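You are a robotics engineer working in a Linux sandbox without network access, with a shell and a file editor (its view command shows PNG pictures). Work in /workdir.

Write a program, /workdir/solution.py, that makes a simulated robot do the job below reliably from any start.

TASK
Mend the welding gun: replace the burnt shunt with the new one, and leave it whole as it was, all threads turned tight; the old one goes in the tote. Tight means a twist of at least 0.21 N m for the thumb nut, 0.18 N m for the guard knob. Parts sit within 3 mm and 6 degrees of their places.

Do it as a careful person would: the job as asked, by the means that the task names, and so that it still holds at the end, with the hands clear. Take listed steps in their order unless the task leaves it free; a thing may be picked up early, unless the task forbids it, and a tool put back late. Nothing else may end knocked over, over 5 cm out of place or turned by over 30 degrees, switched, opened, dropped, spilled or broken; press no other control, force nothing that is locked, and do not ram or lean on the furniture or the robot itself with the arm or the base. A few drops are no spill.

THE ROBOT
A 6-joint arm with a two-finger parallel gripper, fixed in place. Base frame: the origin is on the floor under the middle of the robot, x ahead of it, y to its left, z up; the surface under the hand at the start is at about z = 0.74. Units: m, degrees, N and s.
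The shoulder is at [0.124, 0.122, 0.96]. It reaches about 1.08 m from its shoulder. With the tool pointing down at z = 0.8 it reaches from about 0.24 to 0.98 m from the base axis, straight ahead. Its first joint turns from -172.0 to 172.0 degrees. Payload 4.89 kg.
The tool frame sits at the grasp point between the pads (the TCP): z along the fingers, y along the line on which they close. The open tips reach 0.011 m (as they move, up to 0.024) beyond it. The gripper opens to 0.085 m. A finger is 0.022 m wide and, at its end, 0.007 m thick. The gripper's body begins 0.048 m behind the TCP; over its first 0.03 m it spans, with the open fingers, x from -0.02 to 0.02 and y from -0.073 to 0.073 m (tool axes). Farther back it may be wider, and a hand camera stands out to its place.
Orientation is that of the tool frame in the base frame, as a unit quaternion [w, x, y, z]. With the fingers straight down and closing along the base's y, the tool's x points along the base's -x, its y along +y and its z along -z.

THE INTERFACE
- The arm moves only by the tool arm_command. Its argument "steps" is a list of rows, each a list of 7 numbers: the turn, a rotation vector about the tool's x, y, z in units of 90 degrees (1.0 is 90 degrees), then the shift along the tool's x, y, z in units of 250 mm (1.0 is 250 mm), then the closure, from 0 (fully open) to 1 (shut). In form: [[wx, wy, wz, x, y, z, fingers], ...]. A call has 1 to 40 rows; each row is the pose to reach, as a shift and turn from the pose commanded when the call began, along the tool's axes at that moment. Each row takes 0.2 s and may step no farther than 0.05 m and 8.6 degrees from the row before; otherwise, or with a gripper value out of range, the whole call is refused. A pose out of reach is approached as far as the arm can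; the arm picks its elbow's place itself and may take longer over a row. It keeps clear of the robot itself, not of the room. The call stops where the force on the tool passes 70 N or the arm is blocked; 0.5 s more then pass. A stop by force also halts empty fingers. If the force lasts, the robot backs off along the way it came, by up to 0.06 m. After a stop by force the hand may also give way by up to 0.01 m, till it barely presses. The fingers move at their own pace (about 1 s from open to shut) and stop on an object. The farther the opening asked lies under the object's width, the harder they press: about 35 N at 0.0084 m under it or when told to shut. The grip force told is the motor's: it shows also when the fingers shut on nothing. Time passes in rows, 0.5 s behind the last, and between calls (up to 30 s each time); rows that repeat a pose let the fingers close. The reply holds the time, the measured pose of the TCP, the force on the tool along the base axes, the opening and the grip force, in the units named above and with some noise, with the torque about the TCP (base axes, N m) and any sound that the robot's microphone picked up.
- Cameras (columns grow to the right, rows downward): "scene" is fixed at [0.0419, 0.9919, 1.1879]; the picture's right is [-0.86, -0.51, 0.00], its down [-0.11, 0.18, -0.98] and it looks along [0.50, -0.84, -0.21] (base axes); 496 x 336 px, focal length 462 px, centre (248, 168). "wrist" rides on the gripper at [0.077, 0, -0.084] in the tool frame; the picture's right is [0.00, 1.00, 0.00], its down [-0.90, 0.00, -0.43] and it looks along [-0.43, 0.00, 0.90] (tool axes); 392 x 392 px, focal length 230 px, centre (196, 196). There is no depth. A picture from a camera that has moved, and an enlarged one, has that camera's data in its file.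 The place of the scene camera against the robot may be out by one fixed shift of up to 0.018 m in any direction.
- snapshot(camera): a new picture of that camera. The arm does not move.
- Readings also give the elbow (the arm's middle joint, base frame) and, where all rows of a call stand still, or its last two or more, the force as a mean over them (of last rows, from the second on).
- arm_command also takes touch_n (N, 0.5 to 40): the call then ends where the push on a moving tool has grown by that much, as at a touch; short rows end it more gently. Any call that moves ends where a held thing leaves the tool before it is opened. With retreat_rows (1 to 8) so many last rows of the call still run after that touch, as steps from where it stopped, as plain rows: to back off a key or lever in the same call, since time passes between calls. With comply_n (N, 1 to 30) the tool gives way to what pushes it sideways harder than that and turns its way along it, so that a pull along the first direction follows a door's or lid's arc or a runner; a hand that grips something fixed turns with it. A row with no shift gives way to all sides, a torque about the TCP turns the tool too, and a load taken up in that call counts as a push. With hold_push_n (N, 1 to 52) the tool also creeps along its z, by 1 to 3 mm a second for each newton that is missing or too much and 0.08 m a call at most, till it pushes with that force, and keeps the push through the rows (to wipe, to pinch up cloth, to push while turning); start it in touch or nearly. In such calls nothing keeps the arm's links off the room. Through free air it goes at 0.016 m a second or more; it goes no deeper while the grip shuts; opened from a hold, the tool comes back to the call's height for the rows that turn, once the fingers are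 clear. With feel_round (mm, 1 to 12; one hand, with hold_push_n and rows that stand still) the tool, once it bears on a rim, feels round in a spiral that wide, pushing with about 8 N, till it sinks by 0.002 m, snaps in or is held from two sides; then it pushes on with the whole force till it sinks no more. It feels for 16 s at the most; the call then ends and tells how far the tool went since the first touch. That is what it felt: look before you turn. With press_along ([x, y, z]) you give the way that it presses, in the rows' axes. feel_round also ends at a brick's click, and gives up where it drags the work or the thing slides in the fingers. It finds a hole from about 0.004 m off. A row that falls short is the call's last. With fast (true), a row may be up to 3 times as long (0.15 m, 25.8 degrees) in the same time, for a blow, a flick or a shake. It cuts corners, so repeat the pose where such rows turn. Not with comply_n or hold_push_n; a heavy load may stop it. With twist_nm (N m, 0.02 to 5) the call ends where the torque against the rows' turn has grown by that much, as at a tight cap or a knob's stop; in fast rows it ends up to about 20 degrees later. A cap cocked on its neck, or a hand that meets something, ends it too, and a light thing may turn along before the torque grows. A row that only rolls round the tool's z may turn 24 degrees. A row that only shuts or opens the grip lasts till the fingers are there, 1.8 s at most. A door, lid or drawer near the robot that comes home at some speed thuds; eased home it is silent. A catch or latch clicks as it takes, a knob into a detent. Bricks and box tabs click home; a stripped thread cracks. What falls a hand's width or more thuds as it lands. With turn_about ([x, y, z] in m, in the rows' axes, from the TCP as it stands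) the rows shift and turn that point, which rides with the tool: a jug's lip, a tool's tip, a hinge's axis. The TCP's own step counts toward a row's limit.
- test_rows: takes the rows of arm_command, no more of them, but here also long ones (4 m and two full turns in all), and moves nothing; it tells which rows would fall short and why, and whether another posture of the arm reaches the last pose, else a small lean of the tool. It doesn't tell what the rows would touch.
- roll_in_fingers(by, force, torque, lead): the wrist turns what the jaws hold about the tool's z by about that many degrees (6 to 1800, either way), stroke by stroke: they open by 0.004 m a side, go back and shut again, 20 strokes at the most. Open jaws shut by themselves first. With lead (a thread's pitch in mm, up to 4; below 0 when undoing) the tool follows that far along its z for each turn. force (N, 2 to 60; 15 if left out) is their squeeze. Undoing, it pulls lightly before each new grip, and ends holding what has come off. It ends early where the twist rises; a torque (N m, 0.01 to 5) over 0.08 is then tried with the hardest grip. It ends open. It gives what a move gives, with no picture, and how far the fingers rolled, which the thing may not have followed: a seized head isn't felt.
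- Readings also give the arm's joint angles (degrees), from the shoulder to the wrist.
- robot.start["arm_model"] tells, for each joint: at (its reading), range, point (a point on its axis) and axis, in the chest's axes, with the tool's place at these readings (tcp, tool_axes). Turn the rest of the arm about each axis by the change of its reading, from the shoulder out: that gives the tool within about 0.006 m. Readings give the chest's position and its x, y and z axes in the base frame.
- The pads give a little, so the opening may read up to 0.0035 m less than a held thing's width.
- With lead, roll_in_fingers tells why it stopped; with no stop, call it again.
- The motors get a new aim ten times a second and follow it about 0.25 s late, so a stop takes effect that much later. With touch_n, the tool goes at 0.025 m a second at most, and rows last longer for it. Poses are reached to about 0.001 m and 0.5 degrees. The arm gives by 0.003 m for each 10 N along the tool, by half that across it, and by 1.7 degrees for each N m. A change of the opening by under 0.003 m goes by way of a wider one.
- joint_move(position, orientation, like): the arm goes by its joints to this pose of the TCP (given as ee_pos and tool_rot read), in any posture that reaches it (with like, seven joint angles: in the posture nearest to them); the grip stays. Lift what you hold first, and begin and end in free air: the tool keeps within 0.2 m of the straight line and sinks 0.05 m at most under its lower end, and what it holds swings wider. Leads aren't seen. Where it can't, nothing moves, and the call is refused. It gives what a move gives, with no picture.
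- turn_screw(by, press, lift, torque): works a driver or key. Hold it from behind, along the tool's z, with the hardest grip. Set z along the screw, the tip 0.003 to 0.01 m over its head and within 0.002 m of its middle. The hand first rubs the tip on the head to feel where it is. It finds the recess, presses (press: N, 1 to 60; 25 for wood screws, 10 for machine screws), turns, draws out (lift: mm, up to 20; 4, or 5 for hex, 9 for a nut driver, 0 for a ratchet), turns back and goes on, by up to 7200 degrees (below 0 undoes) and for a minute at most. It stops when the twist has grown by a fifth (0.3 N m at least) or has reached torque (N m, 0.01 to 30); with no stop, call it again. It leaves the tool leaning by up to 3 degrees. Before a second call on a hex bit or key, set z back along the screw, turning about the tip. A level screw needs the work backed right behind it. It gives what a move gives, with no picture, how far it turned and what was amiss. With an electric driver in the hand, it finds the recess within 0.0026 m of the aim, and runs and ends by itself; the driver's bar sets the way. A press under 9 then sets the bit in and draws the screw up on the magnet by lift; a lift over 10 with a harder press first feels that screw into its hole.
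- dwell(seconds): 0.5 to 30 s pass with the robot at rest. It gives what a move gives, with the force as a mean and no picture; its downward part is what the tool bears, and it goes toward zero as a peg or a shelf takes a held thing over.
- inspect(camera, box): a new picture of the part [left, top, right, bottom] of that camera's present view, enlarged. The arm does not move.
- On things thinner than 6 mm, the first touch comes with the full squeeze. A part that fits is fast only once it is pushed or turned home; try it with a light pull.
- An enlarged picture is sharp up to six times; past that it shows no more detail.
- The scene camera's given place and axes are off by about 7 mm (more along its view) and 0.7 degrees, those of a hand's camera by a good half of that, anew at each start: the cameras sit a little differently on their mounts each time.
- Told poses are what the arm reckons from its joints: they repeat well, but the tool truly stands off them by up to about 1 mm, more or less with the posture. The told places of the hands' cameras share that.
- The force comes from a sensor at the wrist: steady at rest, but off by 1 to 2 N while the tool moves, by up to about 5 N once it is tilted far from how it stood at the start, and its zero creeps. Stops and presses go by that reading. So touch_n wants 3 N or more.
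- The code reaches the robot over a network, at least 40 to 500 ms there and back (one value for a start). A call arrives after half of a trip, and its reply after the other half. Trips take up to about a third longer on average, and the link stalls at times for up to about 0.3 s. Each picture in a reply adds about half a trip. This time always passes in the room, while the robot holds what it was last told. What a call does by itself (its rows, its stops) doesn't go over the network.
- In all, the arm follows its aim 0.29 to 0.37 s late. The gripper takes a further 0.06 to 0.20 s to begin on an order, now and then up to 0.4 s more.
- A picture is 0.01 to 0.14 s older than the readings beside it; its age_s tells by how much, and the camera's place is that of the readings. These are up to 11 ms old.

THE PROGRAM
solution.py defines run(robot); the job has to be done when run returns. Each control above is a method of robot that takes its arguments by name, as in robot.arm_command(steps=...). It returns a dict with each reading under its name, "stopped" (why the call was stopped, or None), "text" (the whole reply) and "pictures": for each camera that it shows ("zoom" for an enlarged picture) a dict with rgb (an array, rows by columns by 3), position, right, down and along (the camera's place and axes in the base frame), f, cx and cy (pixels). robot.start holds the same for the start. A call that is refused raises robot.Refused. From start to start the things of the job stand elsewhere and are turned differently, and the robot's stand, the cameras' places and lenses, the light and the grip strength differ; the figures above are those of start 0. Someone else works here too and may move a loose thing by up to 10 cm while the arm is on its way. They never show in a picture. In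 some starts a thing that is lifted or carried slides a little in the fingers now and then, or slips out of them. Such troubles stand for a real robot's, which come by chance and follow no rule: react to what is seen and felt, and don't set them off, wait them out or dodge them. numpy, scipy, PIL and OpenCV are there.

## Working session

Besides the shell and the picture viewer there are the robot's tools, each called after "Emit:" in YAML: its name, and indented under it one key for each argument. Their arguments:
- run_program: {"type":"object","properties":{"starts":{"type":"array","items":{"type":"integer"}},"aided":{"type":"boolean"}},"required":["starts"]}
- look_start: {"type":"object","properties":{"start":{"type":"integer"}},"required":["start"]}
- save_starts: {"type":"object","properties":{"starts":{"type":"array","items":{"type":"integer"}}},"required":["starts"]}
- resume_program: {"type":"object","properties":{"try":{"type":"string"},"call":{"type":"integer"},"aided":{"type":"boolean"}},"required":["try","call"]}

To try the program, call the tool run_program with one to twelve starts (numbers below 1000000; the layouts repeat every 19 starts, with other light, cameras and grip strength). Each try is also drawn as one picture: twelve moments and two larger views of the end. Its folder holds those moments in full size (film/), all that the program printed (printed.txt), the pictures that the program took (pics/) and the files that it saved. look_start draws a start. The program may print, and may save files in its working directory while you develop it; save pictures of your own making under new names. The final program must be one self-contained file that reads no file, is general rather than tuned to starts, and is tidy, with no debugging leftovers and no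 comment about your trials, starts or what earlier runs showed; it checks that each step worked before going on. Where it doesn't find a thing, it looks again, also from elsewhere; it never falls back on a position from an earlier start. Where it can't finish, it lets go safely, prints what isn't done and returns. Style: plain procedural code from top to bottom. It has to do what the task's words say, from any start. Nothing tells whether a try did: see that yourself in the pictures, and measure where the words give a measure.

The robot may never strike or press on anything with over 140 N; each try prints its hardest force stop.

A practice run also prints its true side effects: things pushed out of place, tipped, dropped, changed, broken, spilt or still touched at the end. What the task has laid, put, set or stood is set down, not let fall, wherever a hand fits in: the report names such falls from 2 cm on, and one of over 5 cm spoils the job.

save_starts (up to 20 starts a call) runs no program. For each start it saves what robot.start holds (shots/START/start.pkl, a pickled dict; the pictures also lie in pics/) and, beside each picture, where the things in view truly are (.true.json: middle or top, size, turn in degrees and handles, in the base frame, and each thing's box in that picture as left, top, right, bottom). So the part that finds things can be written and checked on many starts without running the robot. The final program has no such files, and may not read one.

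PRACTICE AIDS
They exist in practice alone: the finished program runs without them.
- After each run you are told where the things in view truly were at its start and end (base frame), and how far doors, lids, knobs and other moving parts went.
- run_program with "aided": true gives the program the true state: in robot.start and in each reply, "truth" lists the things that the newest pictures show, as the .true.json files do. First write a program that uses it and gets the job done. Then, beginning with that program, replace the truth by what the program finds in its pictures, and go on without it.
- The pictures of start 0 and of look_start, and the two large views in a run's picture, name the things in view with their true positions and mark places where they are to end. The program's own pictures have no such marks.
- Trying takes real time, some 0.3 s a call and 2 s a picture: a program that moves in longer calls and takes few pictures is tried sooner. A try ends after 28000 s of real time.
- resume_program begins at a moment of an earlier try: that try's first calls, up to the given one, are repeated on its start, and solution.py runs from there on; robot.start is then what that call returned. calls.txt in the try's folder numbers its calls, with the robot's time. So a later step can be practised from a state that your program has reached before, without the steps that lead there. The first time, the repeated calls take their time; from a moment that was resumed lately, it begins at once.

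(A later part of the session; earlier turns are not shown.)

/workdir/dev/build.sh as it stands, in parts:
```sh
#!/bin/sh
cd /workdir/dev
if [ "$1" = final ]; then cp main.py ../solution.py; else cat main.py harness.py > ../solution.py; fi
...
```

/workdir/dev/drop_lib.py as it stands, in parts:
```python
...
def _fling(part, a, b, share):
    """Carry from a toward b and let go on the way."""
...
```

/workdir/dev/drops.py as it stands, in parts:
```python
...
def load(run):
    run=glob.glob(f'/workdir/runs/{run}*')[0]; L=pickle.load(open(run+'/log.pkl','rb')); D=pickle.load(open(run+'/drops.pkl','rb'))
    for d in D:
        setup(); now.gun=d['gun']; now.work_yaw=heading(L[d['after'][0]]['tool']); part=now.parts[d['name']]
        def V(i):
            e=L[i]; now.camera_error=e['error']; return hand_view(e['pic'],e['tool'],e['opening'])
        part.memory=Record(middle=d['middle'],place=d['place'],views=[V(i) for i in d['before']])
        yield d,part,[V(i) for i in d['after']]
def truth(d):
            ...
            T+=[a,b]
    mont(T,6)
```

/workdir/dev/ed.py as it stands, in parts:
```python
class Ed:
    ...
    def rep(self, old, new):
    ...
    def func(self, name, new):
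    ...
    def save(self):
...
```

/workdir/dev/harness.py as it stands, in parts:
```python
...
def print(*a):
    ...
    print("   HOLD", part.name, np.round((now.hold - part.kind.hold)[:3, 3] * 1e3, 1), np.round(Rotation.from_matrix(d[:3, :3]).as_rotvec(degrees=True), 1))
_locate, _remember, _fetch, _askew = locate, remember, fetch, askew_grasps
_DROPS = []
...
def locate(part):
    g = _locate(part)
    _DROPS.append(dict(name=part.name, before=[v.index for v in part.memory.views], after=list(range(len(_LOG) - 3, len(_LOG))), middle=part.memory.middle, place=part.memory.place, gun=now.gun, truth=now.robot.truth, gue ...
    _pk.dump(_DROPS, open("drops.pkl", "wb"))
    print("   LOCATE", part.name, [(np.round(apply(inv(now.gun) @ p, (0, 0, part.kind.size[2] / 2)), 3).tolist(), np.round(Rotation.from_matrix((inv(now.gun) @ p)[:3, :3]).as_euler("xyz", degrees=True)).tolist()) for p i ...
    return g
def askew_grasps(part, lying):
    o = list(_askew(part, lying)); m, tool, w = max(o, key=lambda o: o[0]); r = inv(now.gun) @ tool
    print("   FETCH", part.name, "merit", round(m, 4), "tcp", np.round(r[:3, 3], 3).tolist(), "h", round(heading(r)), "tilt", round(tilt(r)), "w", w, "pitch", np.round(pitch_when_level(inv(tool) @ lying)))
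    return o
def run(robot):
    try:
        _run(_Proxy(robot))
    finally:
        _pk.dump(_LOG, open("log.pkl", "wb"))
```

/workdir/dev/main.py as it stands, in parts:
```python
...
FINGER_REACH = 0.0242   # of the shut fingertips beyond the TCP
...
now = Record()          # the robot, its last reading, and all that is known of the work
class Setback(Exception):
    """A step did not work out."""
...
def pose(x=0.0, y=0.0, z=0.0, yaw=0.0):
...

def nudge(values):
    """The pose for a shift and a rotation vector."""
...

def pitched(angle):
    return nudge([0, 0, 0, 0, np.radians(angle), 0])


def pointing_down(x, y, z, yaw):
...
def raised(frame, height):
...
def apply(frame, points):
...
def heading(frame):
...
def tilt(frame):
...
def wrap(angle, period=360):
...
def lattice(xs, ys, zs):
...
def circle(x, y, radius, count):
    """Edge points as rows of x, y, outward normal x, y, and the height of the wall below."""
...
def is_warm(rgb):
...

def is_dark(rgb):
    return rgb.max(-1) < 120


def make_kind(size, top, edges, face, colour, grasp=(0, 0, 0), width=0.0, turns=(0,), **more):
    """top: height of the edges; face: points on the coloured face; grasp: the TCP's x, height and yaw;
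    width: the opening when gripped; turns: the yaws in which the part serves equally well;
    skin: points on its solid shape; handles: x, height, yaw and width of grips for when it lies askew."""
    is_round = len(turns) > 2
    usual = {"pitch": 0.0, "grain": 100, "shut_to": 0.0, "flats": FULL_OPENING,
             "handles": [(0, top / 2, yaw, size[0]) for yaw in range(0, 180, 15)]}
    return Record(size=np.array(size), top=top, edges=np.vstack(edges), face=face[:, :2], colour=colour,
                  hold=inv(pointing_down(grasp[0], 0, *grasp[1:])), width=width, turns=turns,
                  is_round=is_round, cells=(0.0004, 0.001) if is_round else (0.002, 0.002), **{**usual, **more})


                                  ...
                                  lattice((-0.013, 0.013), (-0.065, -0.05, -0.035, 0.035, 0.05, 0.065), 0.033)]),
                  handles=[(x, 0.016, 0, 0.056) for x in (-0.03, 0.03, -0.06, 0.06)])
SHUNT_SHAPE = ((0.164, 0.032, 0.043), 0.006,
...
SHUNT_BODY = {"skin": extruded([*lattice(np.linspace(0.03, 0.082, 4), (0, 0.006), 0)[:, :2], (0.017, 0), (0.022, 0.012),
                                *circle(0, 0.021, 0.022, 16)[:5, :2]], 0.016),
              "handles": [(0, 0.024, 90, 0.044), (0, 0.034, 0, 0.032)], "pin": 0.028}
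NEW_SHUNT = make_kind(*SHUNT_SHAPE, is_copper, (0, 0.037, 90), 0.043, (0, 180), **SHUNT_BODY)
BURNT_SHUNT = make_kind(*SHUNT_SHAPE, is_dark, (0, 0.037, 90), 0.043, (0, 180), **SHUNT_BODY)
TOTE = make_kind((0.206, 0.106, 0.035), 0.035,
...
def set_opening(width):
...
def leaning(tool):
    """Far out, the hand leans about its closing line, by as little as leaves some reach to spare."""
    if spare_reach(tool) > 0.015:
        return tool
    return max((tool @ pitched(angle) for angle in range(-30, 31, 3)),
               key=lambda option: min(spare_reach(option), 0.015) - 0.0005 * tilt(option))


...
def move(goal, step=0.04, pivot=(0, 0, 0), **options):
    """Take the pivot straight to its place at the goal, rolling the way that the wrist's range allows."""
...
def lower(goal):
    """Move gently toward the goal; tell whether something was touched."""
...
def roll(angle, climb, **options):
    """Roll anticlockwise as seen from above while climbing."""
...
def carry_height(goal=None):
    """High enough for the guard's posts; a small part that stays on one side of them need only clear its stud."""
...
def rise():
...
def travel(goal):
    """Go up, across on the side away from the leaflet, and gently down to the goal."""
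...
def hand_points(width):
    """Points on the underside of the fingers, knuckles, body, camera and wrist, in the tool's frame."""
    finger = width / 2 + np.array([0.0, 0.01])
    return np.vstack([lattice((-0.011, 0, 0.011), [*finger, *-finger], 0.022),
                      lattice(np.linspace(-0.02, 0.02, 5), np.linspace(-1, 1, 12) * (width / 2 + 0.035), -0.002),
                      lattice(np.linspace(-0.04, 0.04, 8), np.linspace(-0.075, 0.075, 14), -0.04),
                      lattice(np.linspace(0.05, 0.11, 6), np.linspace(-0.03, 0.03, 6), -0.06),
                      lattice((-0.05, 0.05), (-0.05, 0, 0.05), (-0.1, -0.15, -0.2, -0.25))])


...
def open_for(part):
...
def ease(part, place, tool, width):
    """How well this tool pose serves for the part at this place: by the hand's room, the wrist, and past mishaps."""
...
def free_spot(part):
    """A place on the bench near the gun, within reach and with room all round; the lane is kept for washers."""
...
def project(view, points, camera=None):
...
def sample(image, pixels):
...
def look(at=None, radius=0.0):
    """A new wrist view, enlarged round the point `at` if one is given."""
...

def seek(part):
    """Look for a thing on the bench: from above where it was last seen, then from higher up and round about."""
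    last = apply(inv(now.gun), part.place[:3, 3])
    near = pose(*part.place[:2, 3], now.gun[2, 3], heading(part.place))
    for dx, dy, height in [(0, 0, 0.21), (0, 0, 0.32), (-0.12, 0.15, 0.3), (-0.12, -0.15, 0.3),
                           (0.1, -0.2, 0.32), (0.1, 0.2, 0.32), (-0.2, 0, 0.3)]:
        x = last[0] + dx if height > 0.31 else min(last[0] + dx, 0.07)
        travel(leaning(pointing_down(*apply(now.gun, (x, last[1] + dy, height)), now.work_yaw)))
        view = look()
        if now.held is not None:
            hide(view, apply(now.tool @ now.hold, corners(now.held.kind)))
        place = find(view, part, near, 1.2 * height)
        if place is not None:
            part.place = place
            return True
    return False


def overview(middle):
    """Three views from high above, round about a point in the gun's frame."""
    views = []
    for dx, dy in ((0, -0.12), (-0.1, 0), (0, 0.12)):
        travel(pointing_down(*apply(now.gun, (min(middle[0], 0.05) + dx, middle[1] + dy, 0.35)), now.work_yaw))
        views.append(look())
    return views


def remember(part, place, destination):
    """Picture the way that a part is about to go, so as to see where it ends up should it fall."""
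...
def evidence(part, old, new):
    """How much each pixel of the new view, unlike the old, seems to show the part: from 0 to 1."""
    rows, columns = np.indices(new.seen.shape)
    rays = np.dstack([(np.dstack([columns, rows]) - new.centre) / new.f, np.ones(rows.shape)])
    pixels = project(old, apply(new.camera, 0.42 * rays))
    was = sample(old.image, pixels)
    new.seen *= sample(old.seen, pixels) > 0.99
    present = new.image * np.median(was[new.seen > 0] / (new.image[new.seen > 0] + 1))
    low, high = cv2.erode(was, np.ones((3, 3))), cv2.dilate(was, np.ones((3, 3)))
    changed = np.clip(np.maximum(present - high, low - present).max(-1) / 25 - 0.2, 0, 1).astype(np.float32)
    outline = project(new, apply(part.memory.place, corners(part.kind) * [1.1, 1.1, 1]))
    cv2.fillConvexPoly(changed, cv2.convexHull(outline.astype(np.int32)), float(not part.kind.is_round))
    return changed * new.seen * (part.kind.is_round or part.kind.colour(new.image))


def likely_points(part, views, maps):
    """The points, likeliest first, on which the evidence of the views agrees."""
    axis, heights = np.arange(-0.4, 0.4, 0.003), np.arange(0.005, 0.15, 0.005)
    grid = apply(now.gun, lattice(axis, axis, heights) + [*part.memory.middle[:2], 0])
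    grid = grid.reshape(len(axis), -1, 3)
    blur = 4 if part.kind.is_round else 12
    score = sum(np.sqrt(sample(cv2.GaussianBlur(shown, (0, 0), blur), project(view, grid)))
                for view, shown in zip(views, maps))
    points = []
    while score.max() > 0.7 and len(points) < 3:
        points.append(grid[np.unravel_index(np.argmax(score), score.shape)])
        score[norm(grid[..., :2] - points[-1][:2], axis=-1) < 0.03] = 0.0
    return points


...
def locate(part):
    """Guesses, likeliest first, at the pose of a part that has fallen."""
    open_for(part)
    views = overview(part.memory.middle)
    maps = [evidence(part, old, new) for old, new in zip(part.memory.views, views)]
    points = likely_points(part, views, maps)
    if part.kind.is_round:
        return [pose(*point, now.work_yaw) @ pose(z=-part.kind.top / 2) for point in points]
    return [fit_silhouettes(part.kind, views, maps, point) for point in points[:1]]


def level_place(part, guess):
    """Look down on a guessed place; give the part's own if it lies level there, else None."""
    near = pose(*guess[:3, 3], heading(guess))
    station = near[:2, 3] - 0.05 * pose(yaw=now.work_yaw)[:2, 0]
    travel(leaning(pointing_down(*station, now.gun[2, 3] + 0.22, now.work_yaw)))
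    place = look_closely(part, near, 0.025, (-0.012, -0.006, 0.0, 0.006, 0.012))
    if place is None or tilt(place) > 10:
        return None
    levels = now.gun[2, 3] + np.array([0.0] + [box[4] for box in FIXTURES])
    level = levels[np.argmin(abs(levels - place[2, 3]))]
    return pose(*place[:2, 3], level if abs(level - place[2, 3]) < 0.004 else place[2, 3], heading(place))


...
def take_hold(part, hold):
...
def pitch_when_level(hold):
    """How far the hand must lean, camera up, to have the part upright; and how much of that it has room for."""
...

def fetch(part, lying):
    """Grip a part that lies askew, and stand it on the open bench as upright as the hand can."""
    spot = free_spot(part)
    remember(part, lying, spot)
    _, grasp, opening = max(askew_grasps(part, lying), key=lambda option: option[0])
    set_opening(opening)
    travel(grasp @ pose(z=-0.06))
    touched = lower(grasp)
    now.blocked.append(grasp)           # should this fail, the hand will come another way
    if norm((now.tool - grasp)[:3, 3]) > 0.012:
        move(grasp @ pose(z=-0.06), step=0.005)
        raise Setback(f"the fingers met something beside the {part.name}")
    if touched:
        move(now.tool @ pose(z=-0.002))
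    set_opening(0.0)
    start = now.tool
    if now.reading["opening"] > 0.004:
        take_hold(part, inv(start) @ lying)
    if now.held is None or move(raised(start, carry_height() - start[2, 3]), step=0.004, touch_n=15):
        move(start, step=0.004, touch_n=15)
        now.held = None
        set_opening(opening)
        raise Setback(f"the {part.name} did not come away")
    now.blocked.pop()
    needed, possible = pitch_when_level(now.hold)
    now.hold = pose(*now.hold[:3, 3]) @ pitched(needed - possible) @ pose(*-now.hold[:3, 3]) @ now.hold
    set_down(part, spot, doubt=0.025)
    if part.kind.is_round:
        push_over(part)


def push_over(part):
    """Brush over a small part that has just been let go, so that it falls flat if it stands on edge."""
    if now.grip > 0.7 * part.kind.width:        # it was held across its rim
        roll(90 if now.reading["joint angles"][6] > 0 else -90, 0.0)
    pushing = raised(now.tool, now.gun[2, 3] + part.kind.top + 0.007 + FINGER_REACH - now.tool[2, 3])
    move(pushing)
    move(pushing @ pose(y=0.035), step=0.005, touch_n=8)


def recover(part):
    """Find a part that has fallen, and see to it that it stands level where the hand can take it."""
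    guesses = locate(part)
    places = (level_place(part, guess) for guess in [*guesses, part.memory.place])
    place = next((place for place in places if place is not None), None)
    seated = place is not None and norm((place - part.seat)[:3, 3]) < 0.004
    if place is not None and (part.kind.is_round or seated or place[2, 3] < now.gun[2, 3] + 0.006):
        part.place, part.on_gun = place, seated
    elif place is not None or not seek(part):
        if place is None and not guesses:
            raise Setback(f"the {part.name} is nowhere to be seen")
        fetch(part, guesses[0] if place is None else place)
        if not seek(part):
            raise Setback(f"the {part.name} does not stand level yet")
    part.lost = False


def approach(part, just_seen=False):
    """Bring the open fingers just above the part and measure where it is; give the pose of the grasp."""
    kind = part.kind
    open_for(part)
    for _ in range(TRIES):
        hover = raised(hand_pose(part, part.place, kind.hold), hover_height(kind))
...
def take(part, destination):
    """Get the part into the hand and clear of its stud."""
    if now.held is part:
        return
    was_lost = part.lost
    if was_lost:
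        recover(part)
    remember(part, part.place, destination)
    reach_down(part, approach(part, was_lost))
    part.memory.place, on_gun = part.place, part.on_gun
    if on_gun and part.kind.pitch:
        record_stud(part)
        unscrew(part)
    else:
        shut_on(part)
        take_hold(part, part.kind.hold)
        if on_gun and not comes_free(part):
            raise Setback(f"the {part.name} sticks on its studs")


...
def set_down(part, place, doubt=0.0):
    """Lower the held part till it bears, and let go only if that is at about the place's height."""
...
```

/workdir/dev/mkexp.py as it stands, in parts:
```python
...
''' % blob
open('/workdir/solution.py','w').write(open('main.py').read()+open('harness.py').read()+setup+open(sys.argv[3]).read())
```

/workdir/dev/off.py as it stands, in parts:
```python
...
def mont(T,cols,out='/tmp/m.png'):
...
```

```bash
cd /workdir; grep -v "^   #" runs/032_start1/log.txt | grep -v "NONE r0.[23]" | cut -c1-200 | head -60; cd dev; python drops.py 032 0 1 4 5; grep -A12 "FETCH" ../runs/032_start1/log.txt | grep "TOUCH" | cut -c1-150
```

```text
   @3 burnt shunt OK r0.012 free=False score0.68 sup0.70 vis0.98 merit1.39 next0.00 at[0.4311, 0.5017, 0.8096] h-135.0 tl0.0 err([0.1, -0.3, -0.4], -0.0, 0)
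DROP burnt shunt at [-0.001  0.     0.151]
   LOCATE burnt shunt [([-0.029, 0.007, 0.073], [-163.0, 35.0, 13.0])] TRUE [([0.0, 0.0, 0.091], 0, 0)]
   @7 burnt shunt OK r0.025 free=True score0.79 sup0.78 vis1.00 merit1.56 next1.46 at[0.429, 0.5015, 0.811] h45.6 tl13.4 err([-2.0, -0.5, 1.0], 0.6, 0)
   @8 burnt shunt OK r0.025 free=True score0.79 sup0.80 vis1.00 merit1.60 next1.33 at[0.4301, 0.5005, 0.8112] h-134.6 tl4.5 err([-0.9, -1.5, 1.2], 0.4, 0)
   @12 burnt shunt OK r0.012 free=False score0.70 sup0.71 vis1.00 merit1.40 next0.00 at[0.4302, 0.5012, 0.8096] h-134.5 tl0.0 err([-0.8, -0.8, -0.4], 0.5, 0)
RESULT ok 0 t 697.0
DROP burnt shunt at [ 0.009 -0.057  0.15 ]
   LOCATE burnt shunt [([0.021, -0.012, 0.057], [-132.0, 39.0, -23.0])] TRUE [([0.017, -0.032, 0.031], 158, 154)]
   @16 burnt shunt NONE r0.025 free=True score0.62 sup0.54 vis1.00 merit1.16 next0.75 at[0.476, 0.4965, 0.8006] h23.6 tl2.4 err([10.0, 5.5, 83.6], 0.6, 154)
   @17 burnt shunt NONE r0.025 free=True score0.49 sup0.38 vis1.00 merit0.86 next0.91 at[0.4439, 0.4863, 0.8271] h-153.9 tl16.9 err([-22.1, -4.7, 110.1], 3.1, 154)
   FETCH burnt shunt merit -0.0268 tcp [0.013, -0.003, 0.06] h 117 tilt 36 w 0.054 pitch [120.  50.]
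Trying again: the fingers met something beside the burnt shunt.
   LOCATE burnt shunt [([-0.025, 0.017, 0.086], [-97.0, 53.0, 23.0])] TRUE [([0.017, -0.032, 0.031], 158, 154)]
   @31 burnt shunt NONE r0.025 free=True score0.37 sup0.37 vis1.00 merit0.74 next0.80 at[0.4261, 0.5073, 0.8273] h50.1 tl9.3 err([-39.9, 16.3, 110.3], 27.1, 154)
   @32 burnt shunt NONE r0.025 free=True score0.64 sup0.56 vis1.00 merit1.20 next1.03 at[0.4761, 0.4964, 0.7999] h23.7 tl3.1 err([10.1, 5.4, 82.9], 0.7, 154)
   FETCH burnt shunt merit -0.0183 tcp [-0.035, 0.022, 0.095] h 130 tilt 37 w 0.054 pitch [110.  50.]
Trying again: the fingers met something beside the burnt shunt.
   LOCATE burnt shunt [([-0.029, 0.025, 0.084], [-89.0, 55.0, 34.0])] TRUE [([0.017, -0.032, 0.031], 158, 154)]
   @46 burnt shunt NONE r0.025 free=True score0.31 sup0.37 vis1.00 merit0.68 next0.63 at[0.4178, 0.5127, 0.8352] h61.6 tl21.1 err([-48.2, 21.7, 118.2], 38.6, 154)
   @47 burnt shunt NONE r0.025 free=True score0.35 sup0.35 vis1.00 merit0.70 next0.75 at[0.4273, 0.5075, 0.8342] h50.4 tl11.6 err([-38.7, 16.5, 117.2], 27.4, 154)
   FETCH burnt shunt merit -0.0187 tcp [-0.044, 0.038, 0.093] h -75 tilt 44 w 0.054 pitch [-60. -20.]
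Trying again: the fingers met something beside the burnt shunt.
   LOCATE burnt shunt [([-0.032, 0.028, 0.097], [1.0, 57.0, 35.0])] TRUE [([0.017, -0.032, 0.031], 158, 154)]
   @61 burnt shunt NONE r0.025 free=True score0.33 sup0.29 vis1.00 merit0.62 next0.77 at[0.3609, 0.4926, 0.8152] h74.0 tl17.7 err([-105.1, 1.6, 98.2], 51.0, 154)
   @62 burnt shunt NONE r0.025 free=True score0.31 sup0.32 vis1.00 merit0.63 next0.73 at[0.4167, 0.5127, 0.8393] h62.1 tl4.9 err([-49.3, 21.7, 122.3], 39.1, 154)
   FETCH burnt shunt merit -0.0198 tcp [-0.023, 0.033, 0.116] h -146 tilt 1 w 0.054 pitch [-57. -20.]
Trying again: the burnt shunt did not come away.
   LOCATE burnt shunt [([-0.021, 0.029, 0.078], [90.0, 57.0, 33.0])] TRUE [([0.017, -0.032, 0.031], 158, 154)]
   @76 burnt shunt NONE r0.025 free=True score0.32 sup0.30 vis0.86 merit0.67 next0.87 at[0.3594, 0.4979, 0.8105] h65.9 tl5.2 err([-106.6, 6.9, 93.5], 42.9, 154)
   @77 burnt shunt NONE r0.025 free=True score0.34 sup0.29 vis1.00 merit0.63 next0.74 at[0.4011, 0.48, 0.836] h94.3 tl17.3 err([-64.9, -11.0, 119.0], 71.3, 154)
   FETCH burnt shunt merit -0.0232 tcp [-0.016, 0.011, 0.087] h 141 tilt 43 w 0.054 pitch [-60. -20.]
Trying again: the fingers met something beside the burnt shunt.
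   LOCATE burnt shunt [([-0.028, 0.025, 0.089], [93.0, 56.0, 34.0])] TRUE [([0.017, -0.032, 0.031], 158, 154)]
   @91 burnt shunt NONE no candidates
   @92 burnt shunt NONE r0.025 free=True score0.35 sup0.35 vis0.87 merit0.75 next0.73 at[0.3607, 0.4943, 0.8061] h73.8 tl30.8 err([-105.3, 3.3, 89.1], 50.8, 154)
   FETCH burnt shunt merit -0.0216 tcp [-0.024, 0.008, 0.098] h -48 tilt 39 w 0.054 pitch [72. 50.]
Trying again: the fingers met something beside the burnt shunt.
   LOCATE burnt shunt [([-0.021, 0.029, 0.077], [91.0, 57.0, 33.0])] TRUE [([0.018, -0.032, 0.031], 158, 154)]
   @106 burnt shunt NONE r0.025 free=True score0.33 sup0.31 vis0.95 merit0.66 next0.77 at[0.36, 0.4995, 0.8018] h65.9 tl13.2 err([-106.0, 7.5, 84.8], 42.9, 154)
   @107 burnt shunt NONE r0.025 free=True score0.36 sup0.21 vis0.92 merit0.60 next0.59 at[0.3654, 0.4896, 0.8224] h78.1 tl2.2 err([-100.6, -2.4, 105.4], 55.1, 154)
   FETCH burnt shunt merit -0.0296 tcp [-0.022, 0.021, 0.086] h -76 tilt 43 w 0.054 pitch [120.  50.]
Trying again: the fingers met something beside the burnt shunt.
   LOCATE burnt shunt [([-0.022, 0.029, 0.081], [85.0, 58.0, 30.0])] TRUE [([0.018, -0.032, 0.031], 158, 154)]
   @121 burnt shunt NONE r0.025 free=True score0.32 sup0.28 vis0.88 merit0.64 next0.69 at[0.3611, 0.4924, 0.8118] h75.8 tl11.2 err([-104.9, 0.4, 94.8], 52.8, 154)
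   @122 burnt shunt NONE r0.025 free=True score0.35 sup0.31 vis0.88 merit0.71 next0.72 at[0.3606, 0.4957, 0.8075] h68.2 tl6.5 err([-105.4, 3.7, 90.5], 45.2, 154)
   FETCH burnt shunt merit -0.0414 tcp [-0.014, 0.028, 0.091] h 112 tilt 37 w 0.066 pitch [-70. -20.]
RESULT FAIL 1 the fingers met something beside the burnt shunt
   #112 t792 arm_33 {'touch_n': 4} p[0.4263, 0.4797, 0.8477] h162.2 tl35.6 j7 53.1 F[0.4, 0.3, 1.3] Tz0.06 o0.0548 stopped in row 4: TOUCH
   #171 t885 arm_32 {'touch_n': 4} p[0.3966, 0.4659, 0.8703] h175.7 tl37.4 j7 36.8 F[1.2, -0.3, -0.6] Tz0.13 o0.0544 stopped in row 10: TOUCH
   #228 t983 arm_33 {'touch_n': 4} p[0.3644, 0.4925, 0.8425] h-30.4 tl44.0 j7 -112.8 F[0.6, -1.1, 0.3] Tz0.17 o0.0544 stopped in row 26: TOUCH
   #344 t1169 arm_32 {'touch_n': 4} p[0.4237, 0.481, 0.85] h-174.1 tl43.0 j7 21.7 F[1.6, 0.4, -0.5] Tz0.14 o0.054 stopped in row 17: TOUCH
   #402 t1266 arm_32 {'touch_n': 4} p[0.4122, 0.4781, 0.854] h-3.2 tl38.7 j7 -144.7 F[1.8, 1.3, 0.5] Tz0.13 o0.0536 stopped in row 23: TOUCH
   #460 t1363 arm_33 {'touch_n': 4} p[0.3686, 0.4818, 0.8656] h-30.4 tl43.3 j7 -113.5 F[1.0, -0.3, 0.6] Tz0.12 o0.054 stopped in row 5: TOUCH
   #518 t1460 arm_33 {'touch_n': 4} p[0.408, 0.5194, 0.8439] h156.5 tl36.9 j7 65.4 F[1.6, 0.7, 2.5] Tz-0.08 o0.0659 stopped in row 25: TOUCH
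```

View /tmp/m.png

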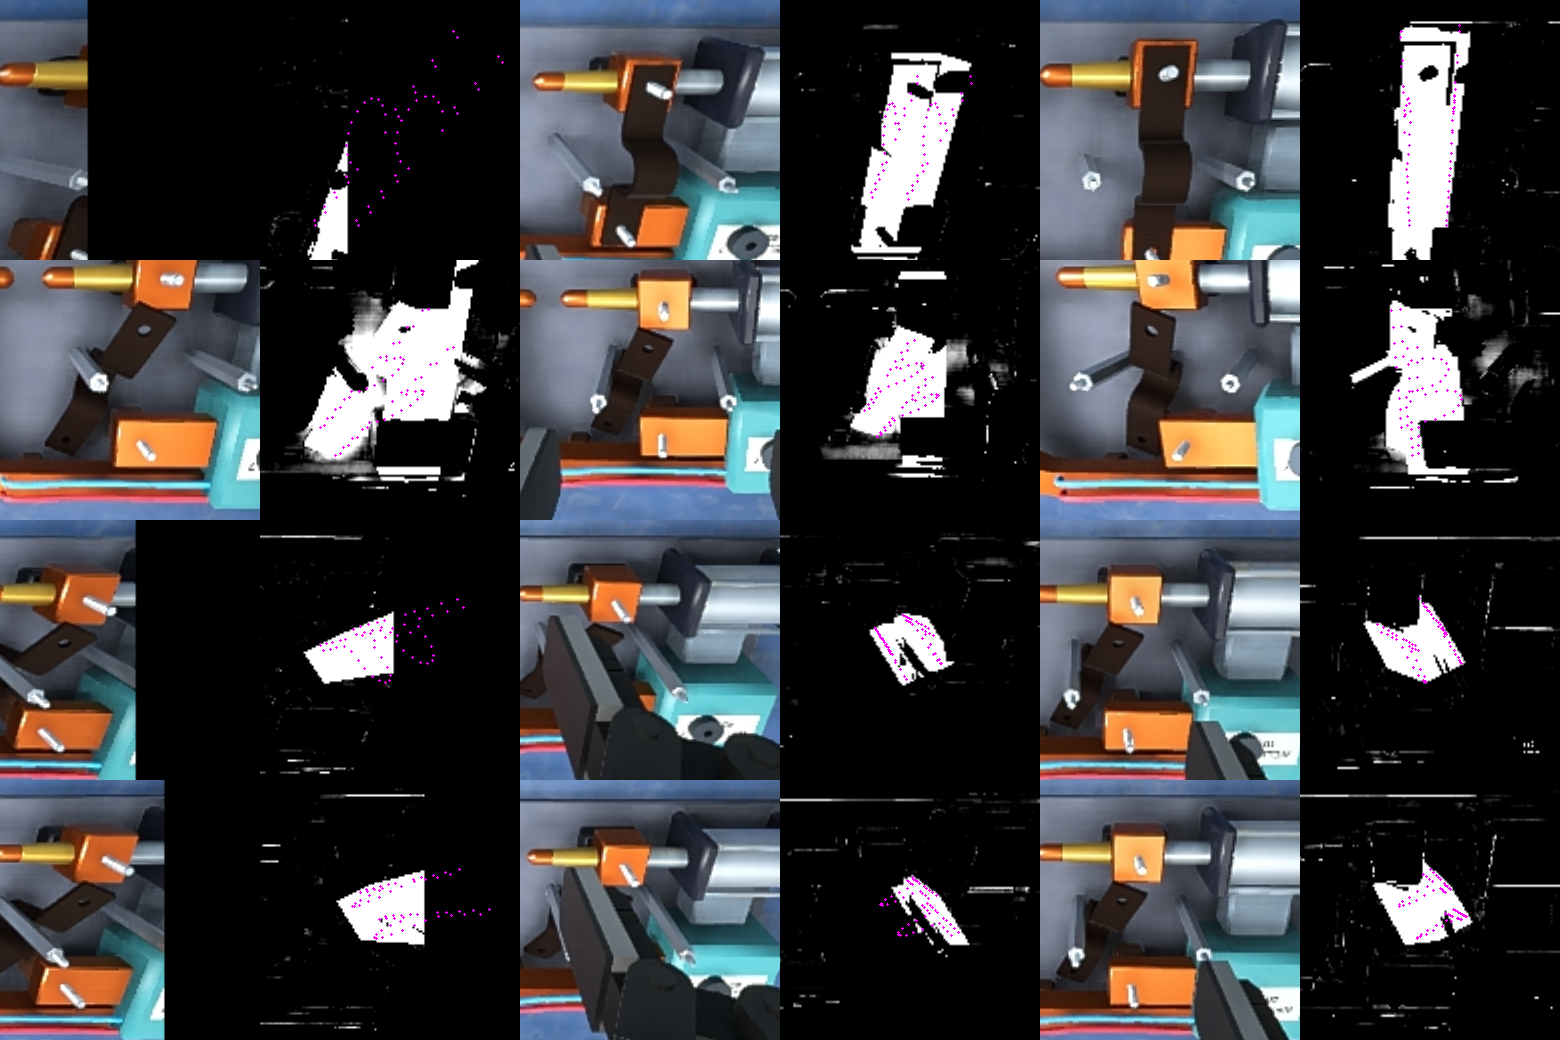

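```bash
cd /workdir; for r in runs/0{17,18,19,20,21,22,23,24,25,26,27,28}_*; do f=$r/log.txt; [ -f $f ] || f=$r/printed.txt; n=$(grep -c "left the tool" $f); echo "== $r $n"; grep -B4 "left the tool" $f | sed 's/ tl.* o0/ o0/; s/; the commanded.*//' | cut -c1-150 | head -24; done 2>/dev/null | head -120
```

```text
== runs/017_start0 0
== runs/018_start0 0
== runs/019_start0 0
== runs/020_start0 2
   #7 t529 arm_1  p[0.6759, 0.0008, 0.8415] h179.9 o0.0309 
   #8 t533 arm_16 {'touch_n': 15} p[0.676, 0.0007, 0.8671] h179.9 o0.0309 
   #9 t534 arm_4  p[0.6756, 0.0002, 0.9156] h179.9 o0.0 
Trying again: the rear washer slipped out of the fingers.
   #10 t535 arm_3  p[0.6755, 0.0002, 0.9157] h179.9 o0.0 stopped in row 1: the held thing left the tool
Trying again: the hand met something (stopped in row 1: the held thing left the tool
== runs/021_start0 0
== runs/022_start0 0
== runs/023_start0 0
== runs/024_start0 0
== runs/025_start0 1
   #84 t714 arm_1  p[0.4698, -0.3293, 0.7654] h180.0 o0.0309 
   #85 t717 arm_8  p[0.4698, -0.329, 0.7751] h180.0 o0.0309 
   #86 t721 arm_17  p[0.4701, -0.3997, 0.7753] h180.0 o0.0309 
   #87 t725 arm_16  p[0.4701, -0.3309, 0.7757] h180.0 o0.0309 
   #88 t727 arm_16  p[0.4698, -0.3561, 0.7756] h180.0 o0.0 stopped in row 7: the held thing left the tool
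== runs/026_start0 0
== runs/027_start0 0
== runs/028_start0 1
   #82 t703 arm_1  p[0.4199, -0.2395, 0.7655] h179.9 o0.048 
   #83 t704 arm_2  p[0.4199, -0.2395, 0.7655] h-164.8 o0.048 
   #84 t706 arm_1  p[0.4199, -0.2394, 0.7655] h-164.8 o0.0303 
   #85 t708 arm_6  p[0.4193, -0.2382, 0.9155] h-164.8 o0.0303 
   #86 t711 arm_9  p[0.5453, 0.0001, 0.9151] h180.0 o0.0237 heard: thud | stopped in row 9: the held thing left the tool
```

```bash
cd /workdir/dev
cat > /tmp/e5.py <<'EOF'
import sys; sys.path.insert(0,'/workdir/dev')
from ed import Ed
e=Ed()
e.rep('''def pitched(angle):
    return nudge([0, 0, 0, 0, np.radians(angle), 0])
''','''def turned(about_x=0.0, about_y=0.0):
    return nudge([0, 0, 0, *np.radians([about_x, about_y, 0])])
''')
e.rep("tool @ pitched(angle) for angle","tool @ turned(about_y=angle) for angle")
e.func("is_dark",'''
def is_dark(rgb):
    return rgb.max(-1) < 120


def is_brown(rgb):
    return is_dark(rgb) & is_warm(rgb) & (rgb[..., 0] < 3 * rgb[..., 2])
''')
e.rep('''handles: x, height, yaw and width of grips for when it lies askew."""''','''handles: middle, closing line and width of grips for when it lies askew."""''')
e.rep('''             "handles": [(0, top / 2, yaw, size[0]) for yaw in range(0, 180, 15)]}''','''             "tint": colour,
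             "handles": [((0, 0, top / 2), pose(yaw=yaw)[:3, 0], size[0]) for yaw in range(0, 180, 15)]}''')
e.rep("handles=[(x, 0.016, 0, 0.056) for x in (-0.03, 0.03, -0.06, 0.06)])","handles=[((x, 0, 0.016), (0, 1, 0), 0.056) for x in (-0.03, 0.03, -0.06, 0.06)])")
e.rep('''              "handles": [(0, 0.024, 90, 0.044), (0, 0.034, 0, 0.032)], "pin": 0.028}''',
'''              "handles": [((0, 0, 0.024), (1, 0, 0), 0.044), ((0, 0, 0.034), (0, 1, 0), 0.032),
                          *[((x, 0, 0.003), line, width) for x in (-0.02, 0.02, -0.04, 0.04, -0.065, 0.065)
                            for line, width in [((0, 1, 0), 0.032), ((0, 0, 1), 0.006)][:1 + (abs(x) > 0.03)]]],
              "pin": 0.028}''')
e.rep("(0, 180), **SHUNT_BODY)\nTOTE","(0, 180), tint=is_brown, **SHUNT_BODY)\nTOTE")
e.rep("part.kind.is_round or part.kind.colour(new.image))","part.kind.is_round or part.kind.tint(new.image))")
e.rep('''                      lattice(np.linspace(-0.02, 0.02, 5), np.linspace(-1, 1, 12) * (width / 2 + 0.035), -0.002),
                      lattice(np.linspace(-0.04, 0.04, 8), np.linspace(-0.075, 0.075, 14), -0.04),
''','''                      lattice(np.linspace(-0.015, 0.015, 4), np.linspace(-1, 1, 12) * (width / 2 + 0.035), -0.01),
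                      lattice(np.linspace(-0.022, 0.022, 5), np.linspace(-0.075, 0.075, 14), -0.04),
                      lattice(np.linspace(-0.04, 0.04, 8), np.linspace(-0.06, 0.06, 11), -0.07),
''')
e.func("overview",'''
def overview(ends):
    """Four views from high above, in a zigzag along the way between two points."""
    middle = pose(*ends.mean(0)[:2], now.gun[2, 3], now.work_yaw)
    half = 0.1 + abs(apply(inv(middle), ends[0])[1])
    views = []
    for x, y in zip((-0.05, 0.03, -0.05, 0.03), np.linspace(-half, half, 4)):
        travel(middle @ pointing_down(x, y, 0.35, 0))
        views.append(look())
    return views
''')
e.func("remember",'''
def picture_way(part, place, destination):
    """Picture the way that a part is about to go, so as to see where it ends up should it fall."""
    open_for(part)
    ends = np.array([place[:3, 3], destination[:3, 3]])
    return Record(ends=ends, place=place, views=overview(ends))
''')
e.rep("    views = overview(part.memory.middle)","    views = overview(part.memory.ends)")
e.rep('''    axis, heights = np.arange(-0.4, 0.4, 0.003), np.arange(0.005, 0.15, 0.005)
    grid = apply(now.gun, lattice(axis, axis, heights) + [*part.memory.middle[:2], 0])
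    grid = grid.reshape(len(axis), -1, 3)
''','''    axis, heights = np.arange(-0.4, 0.4, 0.003), np.arange(0.005, 0.15, 0.005)
    grid = (lattice(axis, axis, heights) + [*part.memory.ends.mean(0)[:2], now.gun[2, 3]]).reshape(len(axis), -1, 3)
''')
e.rep("while score.max() > 0.7 and","while score.max() > 1.0 and")
e.rep("    if place is None or tilt(place) > 10:\n        return None","    if place is None or tilt(place) > (10 if part.kind.is_round else 15):\n        return None")
e.func("pitch_when_level",'''
def most_upright(hold):
    """How well the hand could set down a part held so (0 is best), and the least roll about its length then left."""
    def awkwardness(angle):
        x_up, y_up, z_up = (turned(about_x=angle) @ inv(hold))[2, :3]
        return abs(angle) / 180 + 5 * np.clip([-0.35 - x_up, abs(y_up) - 0.4, z_up + 0.64], 0, None).sum()

    return min((awkwardness(angle), angle) for angle in range(-180, 180, 10))
''')
e.func("askew_grasps",'''
def askew_grasps(part, lying):
    """The tool poses, each with its merit and opening, from which the part can be gripped as it lies."""
    for middle, line, width in part.kind.handles:
        for x, y, z in (lying[:3, :3] @ line, -lying[:3, :3] @ line):
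            upright = pointing_down(*apply(lying, middle), np.degrees(np.arctan2(y, x)) + 90)
            slope = np.degrees(np.arcsin(np.clip(z, -0.5, 0.5)))
            for lean in (0,) if part.kind.is_round else (0, -10, -20, 15, 30):
                tool = upright @ turned(about_x=-slope) @ turned(about_y=lean) @ pose(z=-0.012)
                drawbacks = (0.01 * most_upright(inv(tool) @ lying)[0] + 2e-5 * abs(lean) + 0.1 * abs(middle[0])
                             + 0.2 * max(0.0, abs(z) - 0.6))
                yield ease(part, lying, tool, width + 0.022) - drawbacks, tool, width + 0.022
''')
e.func("fetch",'''
def fetch(part, lying):
    """Grip a part that lies askew, and stand it on the open bench as upright as the hand can."""
    kind, spot = part.kind, free_spot(part)
    memory = picture_way(part, lying, spot)
    _, grasp, opening = max(askew_grasps(part, lying), key=lambda option: option[0])
    now.blocked.append(grasp)           # should this fail, the hand will come another way
    set_opening(opening)
    travel(grasp @ pose(z=-0.06))
    if lower(grasp):
        move(now.tool @ pose(z=-0.002))
    if norm((now.tool - grasp)[:3, 3]) > 0.014:
        move(grasp @ pose(z=-0.06), step=0.005)
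        raise Setback(f"the fingers met something beside the {part.name}")
    set_opening(0.0)
    start = now.tool
    if now.reading["opening"] > 0.003:
        take_hold(part, inv(start) @ lying)
    doubt = 0.01 + kind.size[0] / 2     # it may swing down in the fingers
    if now.held is None or move(raised(start, carry_height() + doubt - start[2, 3]), step=0.004, touch_n=15):
        move(start, step=0.004, touch_n=15)
        now.held = None
        set_opening(opening)
        move(grasp @ pose(z=-0.06), step=0.005)
        raise Setback(f"the {part.name} did not come away")
    now.blocked.pop()
    part.memory = memory
    left = most_upright(now.hold)[1]
    now.hold = now.hold @ turned(about_x=-left)
    set_down(part, spot, doubt)
    if kind.is_round or abs(left) > 125:
        push_over(part)
''')
e.func("push_over",'''
def push_over(part):
    """Brush over a part that has just been let go, so that it falls over if it stands on edge or on its head."""
    if part.kind.is_round and now.grip > 0.7 * part.kind.width:     # it was held across its rim
        roll(90 if now.reading["joint angles"][6] > 0 else -90, 0.0)
    height = part.kind.top + 0.007 if part.kind.is_round else 0.025
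    pushing = pointing_down(*now.tool[:2, 3], now.gun[2, 3] + height + FINGER_REACH, heading(now.tool))
    move(pushing, step=0.005, touch_n=8)
    move(pushing @ pose(y=0.04), step=0.005, touch_n=8)
''')
e.func("recover",'''
def recover(part):
    """Find a part that has fallen, and see to it that it stands level where the hand can take it."""
    guesses = locate(part)
    places = (level_place(part, guess) for guess in [*guesses, part.memory.place])
    place = next((place for place in places if place is not None), None)
    seated = place is not None and norm((place - part.seat)[:3, 3]) < 0.004
    if place is not None and (part.kind.is_round or seated or place[2, 3] < now.gun[2, 3] + 0.006):
        part.place, part.on_gun = place, seated
    elif place is not None or guesses:
        try:
            fetch(part, guesses[0] if place is None else place)
        except Setback:
            if now.held is part or not seek(part):
                raise
        else:
            if not seek(part, 2):
                raise Setback(f"the {part.name} does not stand level yet")
    elif not seek(part):
        raise Setback(f"the {part.name} is nowhere to be seen")
    part.lost = False
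''')
e.rep("def seek(part):","def seek(part, looks=7):")
e.rep("(0.1, -0.2, 0.32), (0.1, 0.2, 0.32), (-0.2, 0, 0.3)]:","(0.1, -0.2, 0.32), (0.1, 0.2, 0.32), (-0.2, 0, 0.3)][:looks]:")
e.rep("    remember(part, part.place, destination)\n","    part.memory = picture_way(part, part.place, destination)\n")
e.save()
h=Ed('harness.py')
h.rep("_locate, _remember, _fetch, _askew = locate, remember, fetch, askew_grasps","_locate, _askew = locate, askew_grasps")
h.rep("after=list(range(len(_LOG) - 3, len(_LOG))), middle=part.memory.middle,","after=list(range(len(_LOG) - 4, len(_LOG))), ends=part.memory.ends,")
h.rep('''"pitch", np.round(pitch_when_level(inv(tool) @ lying)))''','''"upright", np.round(most_upright(inv(tool) @ lying), 2))''')
h.save()
d=Ed('drops.py'); d.rep("middle=d['middle']","ends=d['ends']"); d.rep("    mont(T,6)","    mont(T,8)"); d.s=d.s.replace("260","196").replace("130","98"); d.save()
EOF
python /tmp/e5.py
cat drop_lib.py > expB.py; cat >> expB.py <<'EOF'
def experiment():
    rng = random.Random(os.urandom(4))
    P = now.parts
    now.parts["tote"].offset
    jobs = [("burnt shunt", P["tote"].place, rng.uniform(0.03, 0.5)), ("new shunt", P["new shunt"].place, rng.uniform(0.03, 0.7)), ("guard", P["guard"].place, rng.uniform(0.03, 0.5))]
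    for name, other, share in jobs:
        part = P[name]
        try:
            take(part, other if part.on_gun else part.seat)
            _fling(part, part.seat, other, share)
        except Setback as why:
            print("natural", why)
        rise(); locate(part)
EOF
python mkexp.py 031_start1 278 expB.py
```

```text
(no output)
```

Emit:
resume_program:
  try: "031_start1"
  call: 278
  aided: true

```text
start 1: the program ran to its end; ended at 803 s after 117 calls; force stops 0; side effects: wg burnt was dropped, not set down; picture: runs/033_start1/film.png
truly, at the start (base frame, m): new shunt middle [0.158, 0.688, 0.761], turned -37.0 degrees; shunt guard middle [0.431, 0.502, 0.844], turned -45.0 degrees; guard knob middle [0.468, 0.465, 0.872], turned -45.0 degrees; burnt shunt middle [0.431, 0.502, 0.831], turned -45.0 degrees; tote top [0.741, 0.276, 0.744], turned -13.0 degrees
truly, at the end (base frame, m): new shunt middle [0.388, 0.542, 0.847], turned 140.0 degrees; pressure washer middle [0.311, 0.382, 0.745], turned -61.0 degrees; pressure washer middle [0.405, 0.624, 0.833], turned -61.0 degrees; shunt guard middle [0.322, 0.43, 0.802], turned -43.0 degrees; thumb nut middle [0.467, 0.198, 0.749], turned -62.0 degrees; thumb nut middle [0.396, 0.156, 0.749], turned -62.0 degrees; guard knob middle [0.381, 0.283, 0.751], turned -44.0 degrees; burnt shunt middle [0.554, 0.42, 0.771], turned 138.0 degrees; tote top [0.741, 0.276, 0.744], turned -13.0 degrees
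DROP burnt shunt at [ 0.021 -0.135  0.15 ]
DROP new shunt at [-0.02   0.103  0.15 ]
DROP guard at [-0.116  0.061  0.151]
```

```bash
cd /workdir/dev; grep "LOCATE\|DROP" ../runs/033*/log.txt | cut -c1-200; python drops.py 033
```

```text
DROP burnt shunt at [ 0.021 -0.135  0.15 ]
   LOCATE burnt shunt [([-0.024, -0.153, 0.099], [72.0, 45.0, 1.0])] TRUE [([0.029, -0.145, 0.031], -177, 154)]
DROP new shunt at [-0.02   0.103  0.15 ]
   LOCATE new shunt [([0.069, 0.047, 0.077], [-46.0, 44.0, -31.0])] TRUE [([-0.0, 0.059, 0.107], -175, 38)]
DROP guard at [-0.116  0.061  0.151]
   LOCATE guard [([-0.115, 0.022, 0.067], [-97.0, 28.0, -2.0])] TRUE [([-0.128, 0.026, 0.062], 2, 31)]
```

View /tmp/m.png

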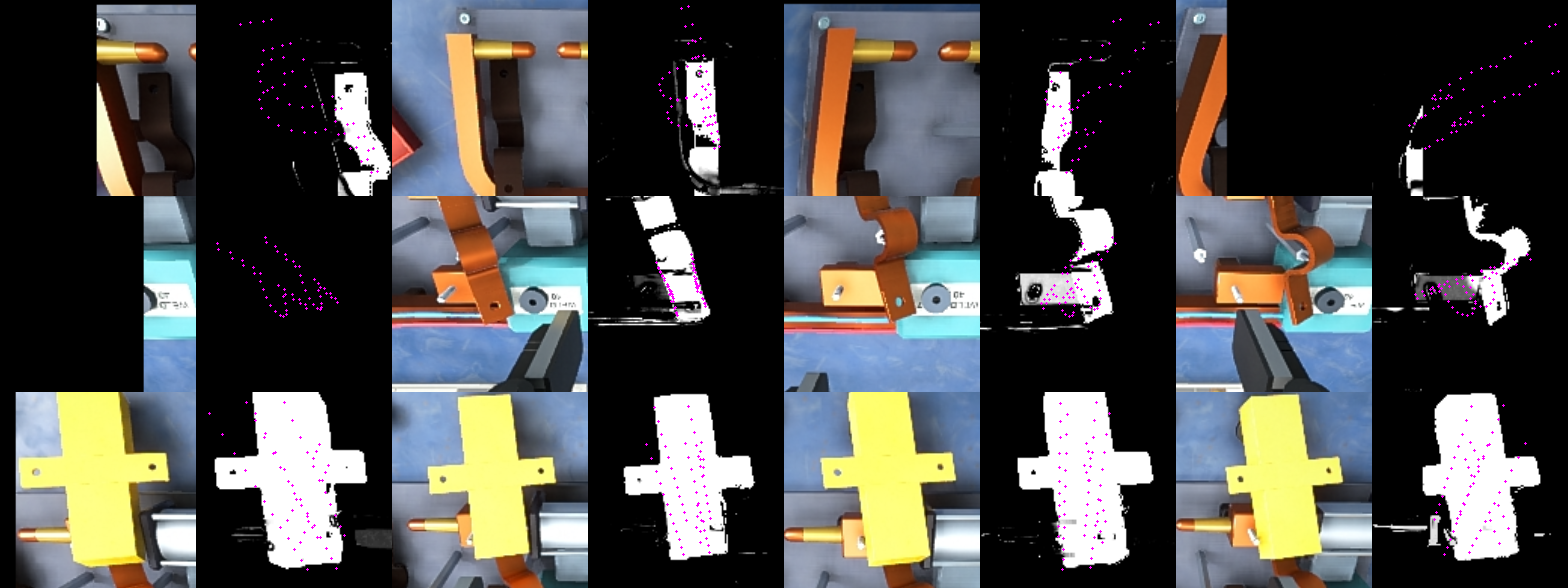

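```bash
cd /workdir/dev; cat > /tmp/e6.py <<'EOF'
import sys; sys.path.insert(0,'/workdir/dev')
from ed import Ed
e=Ed()
e.func("fit_silhouettes",'''
def fit_silhouettes(kind, views, maps, point):
    """The pose, any way up, in which the part's shape covers the most of its silhouettes and the least beside."""
    fields = []
    for view, shown in zip(views, maps):
        mask = cv2.morphologyEx(np.uint8(shown > 0.4), cv2.MORPH_OPEN, np.ones((2, 2)), anchor=(0, 0))
        outside = cv2.distanceTransform(1 - mask, cv2.DIST_L2, 3)
        fields.append(np.float32(view.seen * (1 - 1.6 * outside / (outside + 2))))
    middle = kind.skin.mean(0)

    def cost(values):
        turns = Rotation.from_euler("xyz", values[3:].T, degrees=True).as_matrix()
        points = values[:3].T[:, None] + (kind.skin - middle) @ turns.transpose(0, 2, 1)
        covered = 0.0
        for view, field in zip(views, fields):
            pixels = project(view, points)
            x, y = (pixels - pixels.mean(1, keepdims=True)).T
            area = np.sqrt(x.var(0) * y.var(0) - (x * y).mean(0) ** 2 + 1)
            covered += np.sqrt(area) * sample(field, pixels).mean(1)
        return 2000 * np.clip(now.gun[2, 3] - points[..., 2].min(1), 0, None) - covered

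    bounds = [*np.add.outer(point[:2], (-0.07, 0.07)), now.gun[2, 3] + np.array([0.01, 0.16]),
              (-180, 180), (-60, 60), (-20, 200)]
    best = differential_evolution(cost, bounds, popsize=60, maxiter=200, tol=0.001, seed=0, polish=False,
                                  vectorized=True, updating="deferred").x
    return nudge([*best[:3], *Rotation.from_euler("xyz", best[3:], degrees=True).as_rotvec()]) @ pose(*-middle)
''')
e.save()
EOF
python /tmp/e6.py
cat > refit.py <<'EOF'
import sys,time
from drops import *
T=[]
for run in sys.argv[1:]:
  for k,(d,part,views) in enumerate(load(run.split(':')[0])):
    if ':' in run and str(k) not in run.split(':')[1].split(','): continue
    t0=time.time()
    maps=[evidence(part,o,n) for o,n in zip(part.memory.views,views)]
    pts=likely_points(part,views,maps); t1=time.time()
    if not pts: print(run,k,'none'); continue
    g=fit_silhouettes(part.kind,views,maps,pts[0]) if not part.kind.is_round else pose(*pts[0])@pose(z=-part.kind.top/2)
    c=apply(g,(0,0,part.kind.size[2]/2)); tr=min(truth(d),key=lambda t:norm(c-t['centre'])) if truth(d) else None
    print(run,k,d['name'],'at',np.round(apply(inv(now.gun),c),3),'err',tr and np.round((c-tr['centre'])*1e3),'pt',tr and np.round((pts[0]-tr['centre'])*1e3),'tilt',round(np.degrees(np.arccos(g[2,2]))),tr and tr['tilt'],'dyaw',tr and round(wrap(heading(g)-tr['yaw']-90,180)),'t',round(t1-t0,1),round(time.time()-t1,1))
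    for v,m in zip(views,maps):
        cc=project(v,c); r=30 if part.kind.is_round else 65; sc=196/(2*r)
        A=np.array([[sc,0,98-sc*cc[0]],[0,sc,98-sc*cc[1]]])
        a=cv2.warpAffine(np.clip(v.image,0,255).astype('u1'),A,(196,196)); b=cv2.warpAffine(np.dstack([m*255]*3).astype('u1'),A,(196,196))
        if not part.kind.is_round:
            for x,y in project(v,apply(g,part.kind.skin))@A[:,:2].T+A[:,2]: cv2.circle(b,(int(x),int(y)),1,(255,0,255),-1)
        else: cv2.circle(b,(98,98),2,(255,0,255),-1)
        T+=[a,b]
mont(T,8)
EOF
python refit.py 033
```

```text
033 0 burnt shunt at [ 0.031 -0.136  0.05 ] err [-5.  7. 18.] pt [15. 20. 29.] tilt 123 154 dyaw 0 t 0.7 0.6
033 1 new shunt at [0.072 0.124 0.025] err [  5.  98. -82.] pt [36. 33. -7.] tilt 67 38 dyaw -44 t 0.6 1.7
033 2 guard at [-0.129  0.025  0.06 ] err [ 0. -2. -2.] pt [-4. -2.  3.] tilt 30 31 dyaw 6 t 0.7 0.6/workdir/dev/main.py:700: RuntimeWarning: overflow encountered in multiply
  fields.append(np.float32(view.seen * (1 - 1.6 * outside / (outside + 2))))
/workdir/dev/main.py:700: RuntimeWarning: invalid value encountered in multiply
  fields.append(np.float32(view.seen * (1 - 1.6 * outside / (outside + 2))))
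```

```bash
cd /workdir/dev; cat > /tmp/e7.py <<'EOF'
import sys; sys.path.insert(0,'/workdir/dev')
from ed import Ed
e=Ed()
e.rep("fields.append(np.float32(view.seen * (1 - 1.6 * outside / (outside + 2))))","fields.append(view.seen * (3.2 / (outside + 2) - 0.6))")
e.rep('''    best = differential_evolution(cost, bounds, popsize=60, maxiter=200, tol=0.001, seed=0, polish=False,
                                  vectorized=True, updating="deferred").x
''','''    fits = [differential_evolution(cost, bounds, popsize=30, maxiter=150, tol=0.001, seed=seed, polish=False,
                                   vectorized=True, updating="deferred") for seed in range(16)]
    best = min(fits, key=lambda result: result.fun).x
    if DEBUG: print(sorted((round(f.fun, 1), round(f.x[3])) for f in fits))
''')
e.rep("TRIES = 8\n","TRIES = 8\nDEBUG = False\n")
e.save()
EOF
python /tmp/e7.py; sed -i 's/^T=\[\]$/T=[]; M.DEBUG=len(sys.argv)<3/' refit.py; python refit.py 033
```

```text
[(np.float64(-30.8), -129), (np.float64(-30.8), -129), (np.float64(-30.8), -129), (np.float64(-30.8), -129), (np.float64(-30.8), -129), (np.float64(-30.8), -129), (np.float64(-30.8), -129), (np.float64(-30.8), -129), (np.float64(-30.7), -119), (np.float64(-30.2), -112), (np.float64(-30.2), -87), (np.float64(-30.2), -87), (np.float64(-30.2), -87), (np.float64(-30.2), -87), (np.float64(-30.0), -122), (np.float64(-29.7), -62)]
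033 0 burnt shunt at [ 0.031 -0.136  0.049] err [-5.  7. 18.] pt [15. 20. 29.] tilt 123 154 dyaw -1 t 0.7 5.4
[(np.float64(-37.8), -83), (np.float64(-37.8), -83), (np.float64(-37.8), -83), (np.float64(-37.8), -83), (np.float64(-37.8), -83), (np.float64(-37.8), -83), (np.float64(-37.8), -83), (np.float64(-37.8), -83), (np.float64(-37.8), -82), (np.float64(-37.8), -82), (np.float64(-37.8), -82), (np.float64(-37.8), -82), (np.float64(-37.8), -82), (np.float64(-37.7), -76), (np.float64(-37.7), -76), (np.float64(-37.7), -76)]
033 1 new shunt at [-0.004  0.059  0.09 ] err [ -2.  -3. -18.] pt [36. 33. -7.] tilt 83 38 dyaw 14 t 0.7 4.4
[(np.float64(-99.1), -13), (np.float64(-99.1), -13), (np.float64(-99.0), -13), (np.float64(-99.0), -13), (np.float64(-99.0), -13), (np.float64(-99.0), -13), (np.float64(-99.0), -13), (np.float64(-99.0), -13), (np.float64(-99.0), -13), (np.float64(-99.0), -13), (np.float64(-99.0), -13), (np.float64(-99.0), -13), (np.float64(-99.0), -13), (np.float64(-99.0), -13), (np.float64(-99.0), -13), (np.float64(-99.0), -13)]
033 2 guard at [-0.129  0.025  0.06 ] err [ 0. -1. -2.] pt [-4. -2.  3.] tilt 30 31 dyaw 6 t 0.7 5.0
```

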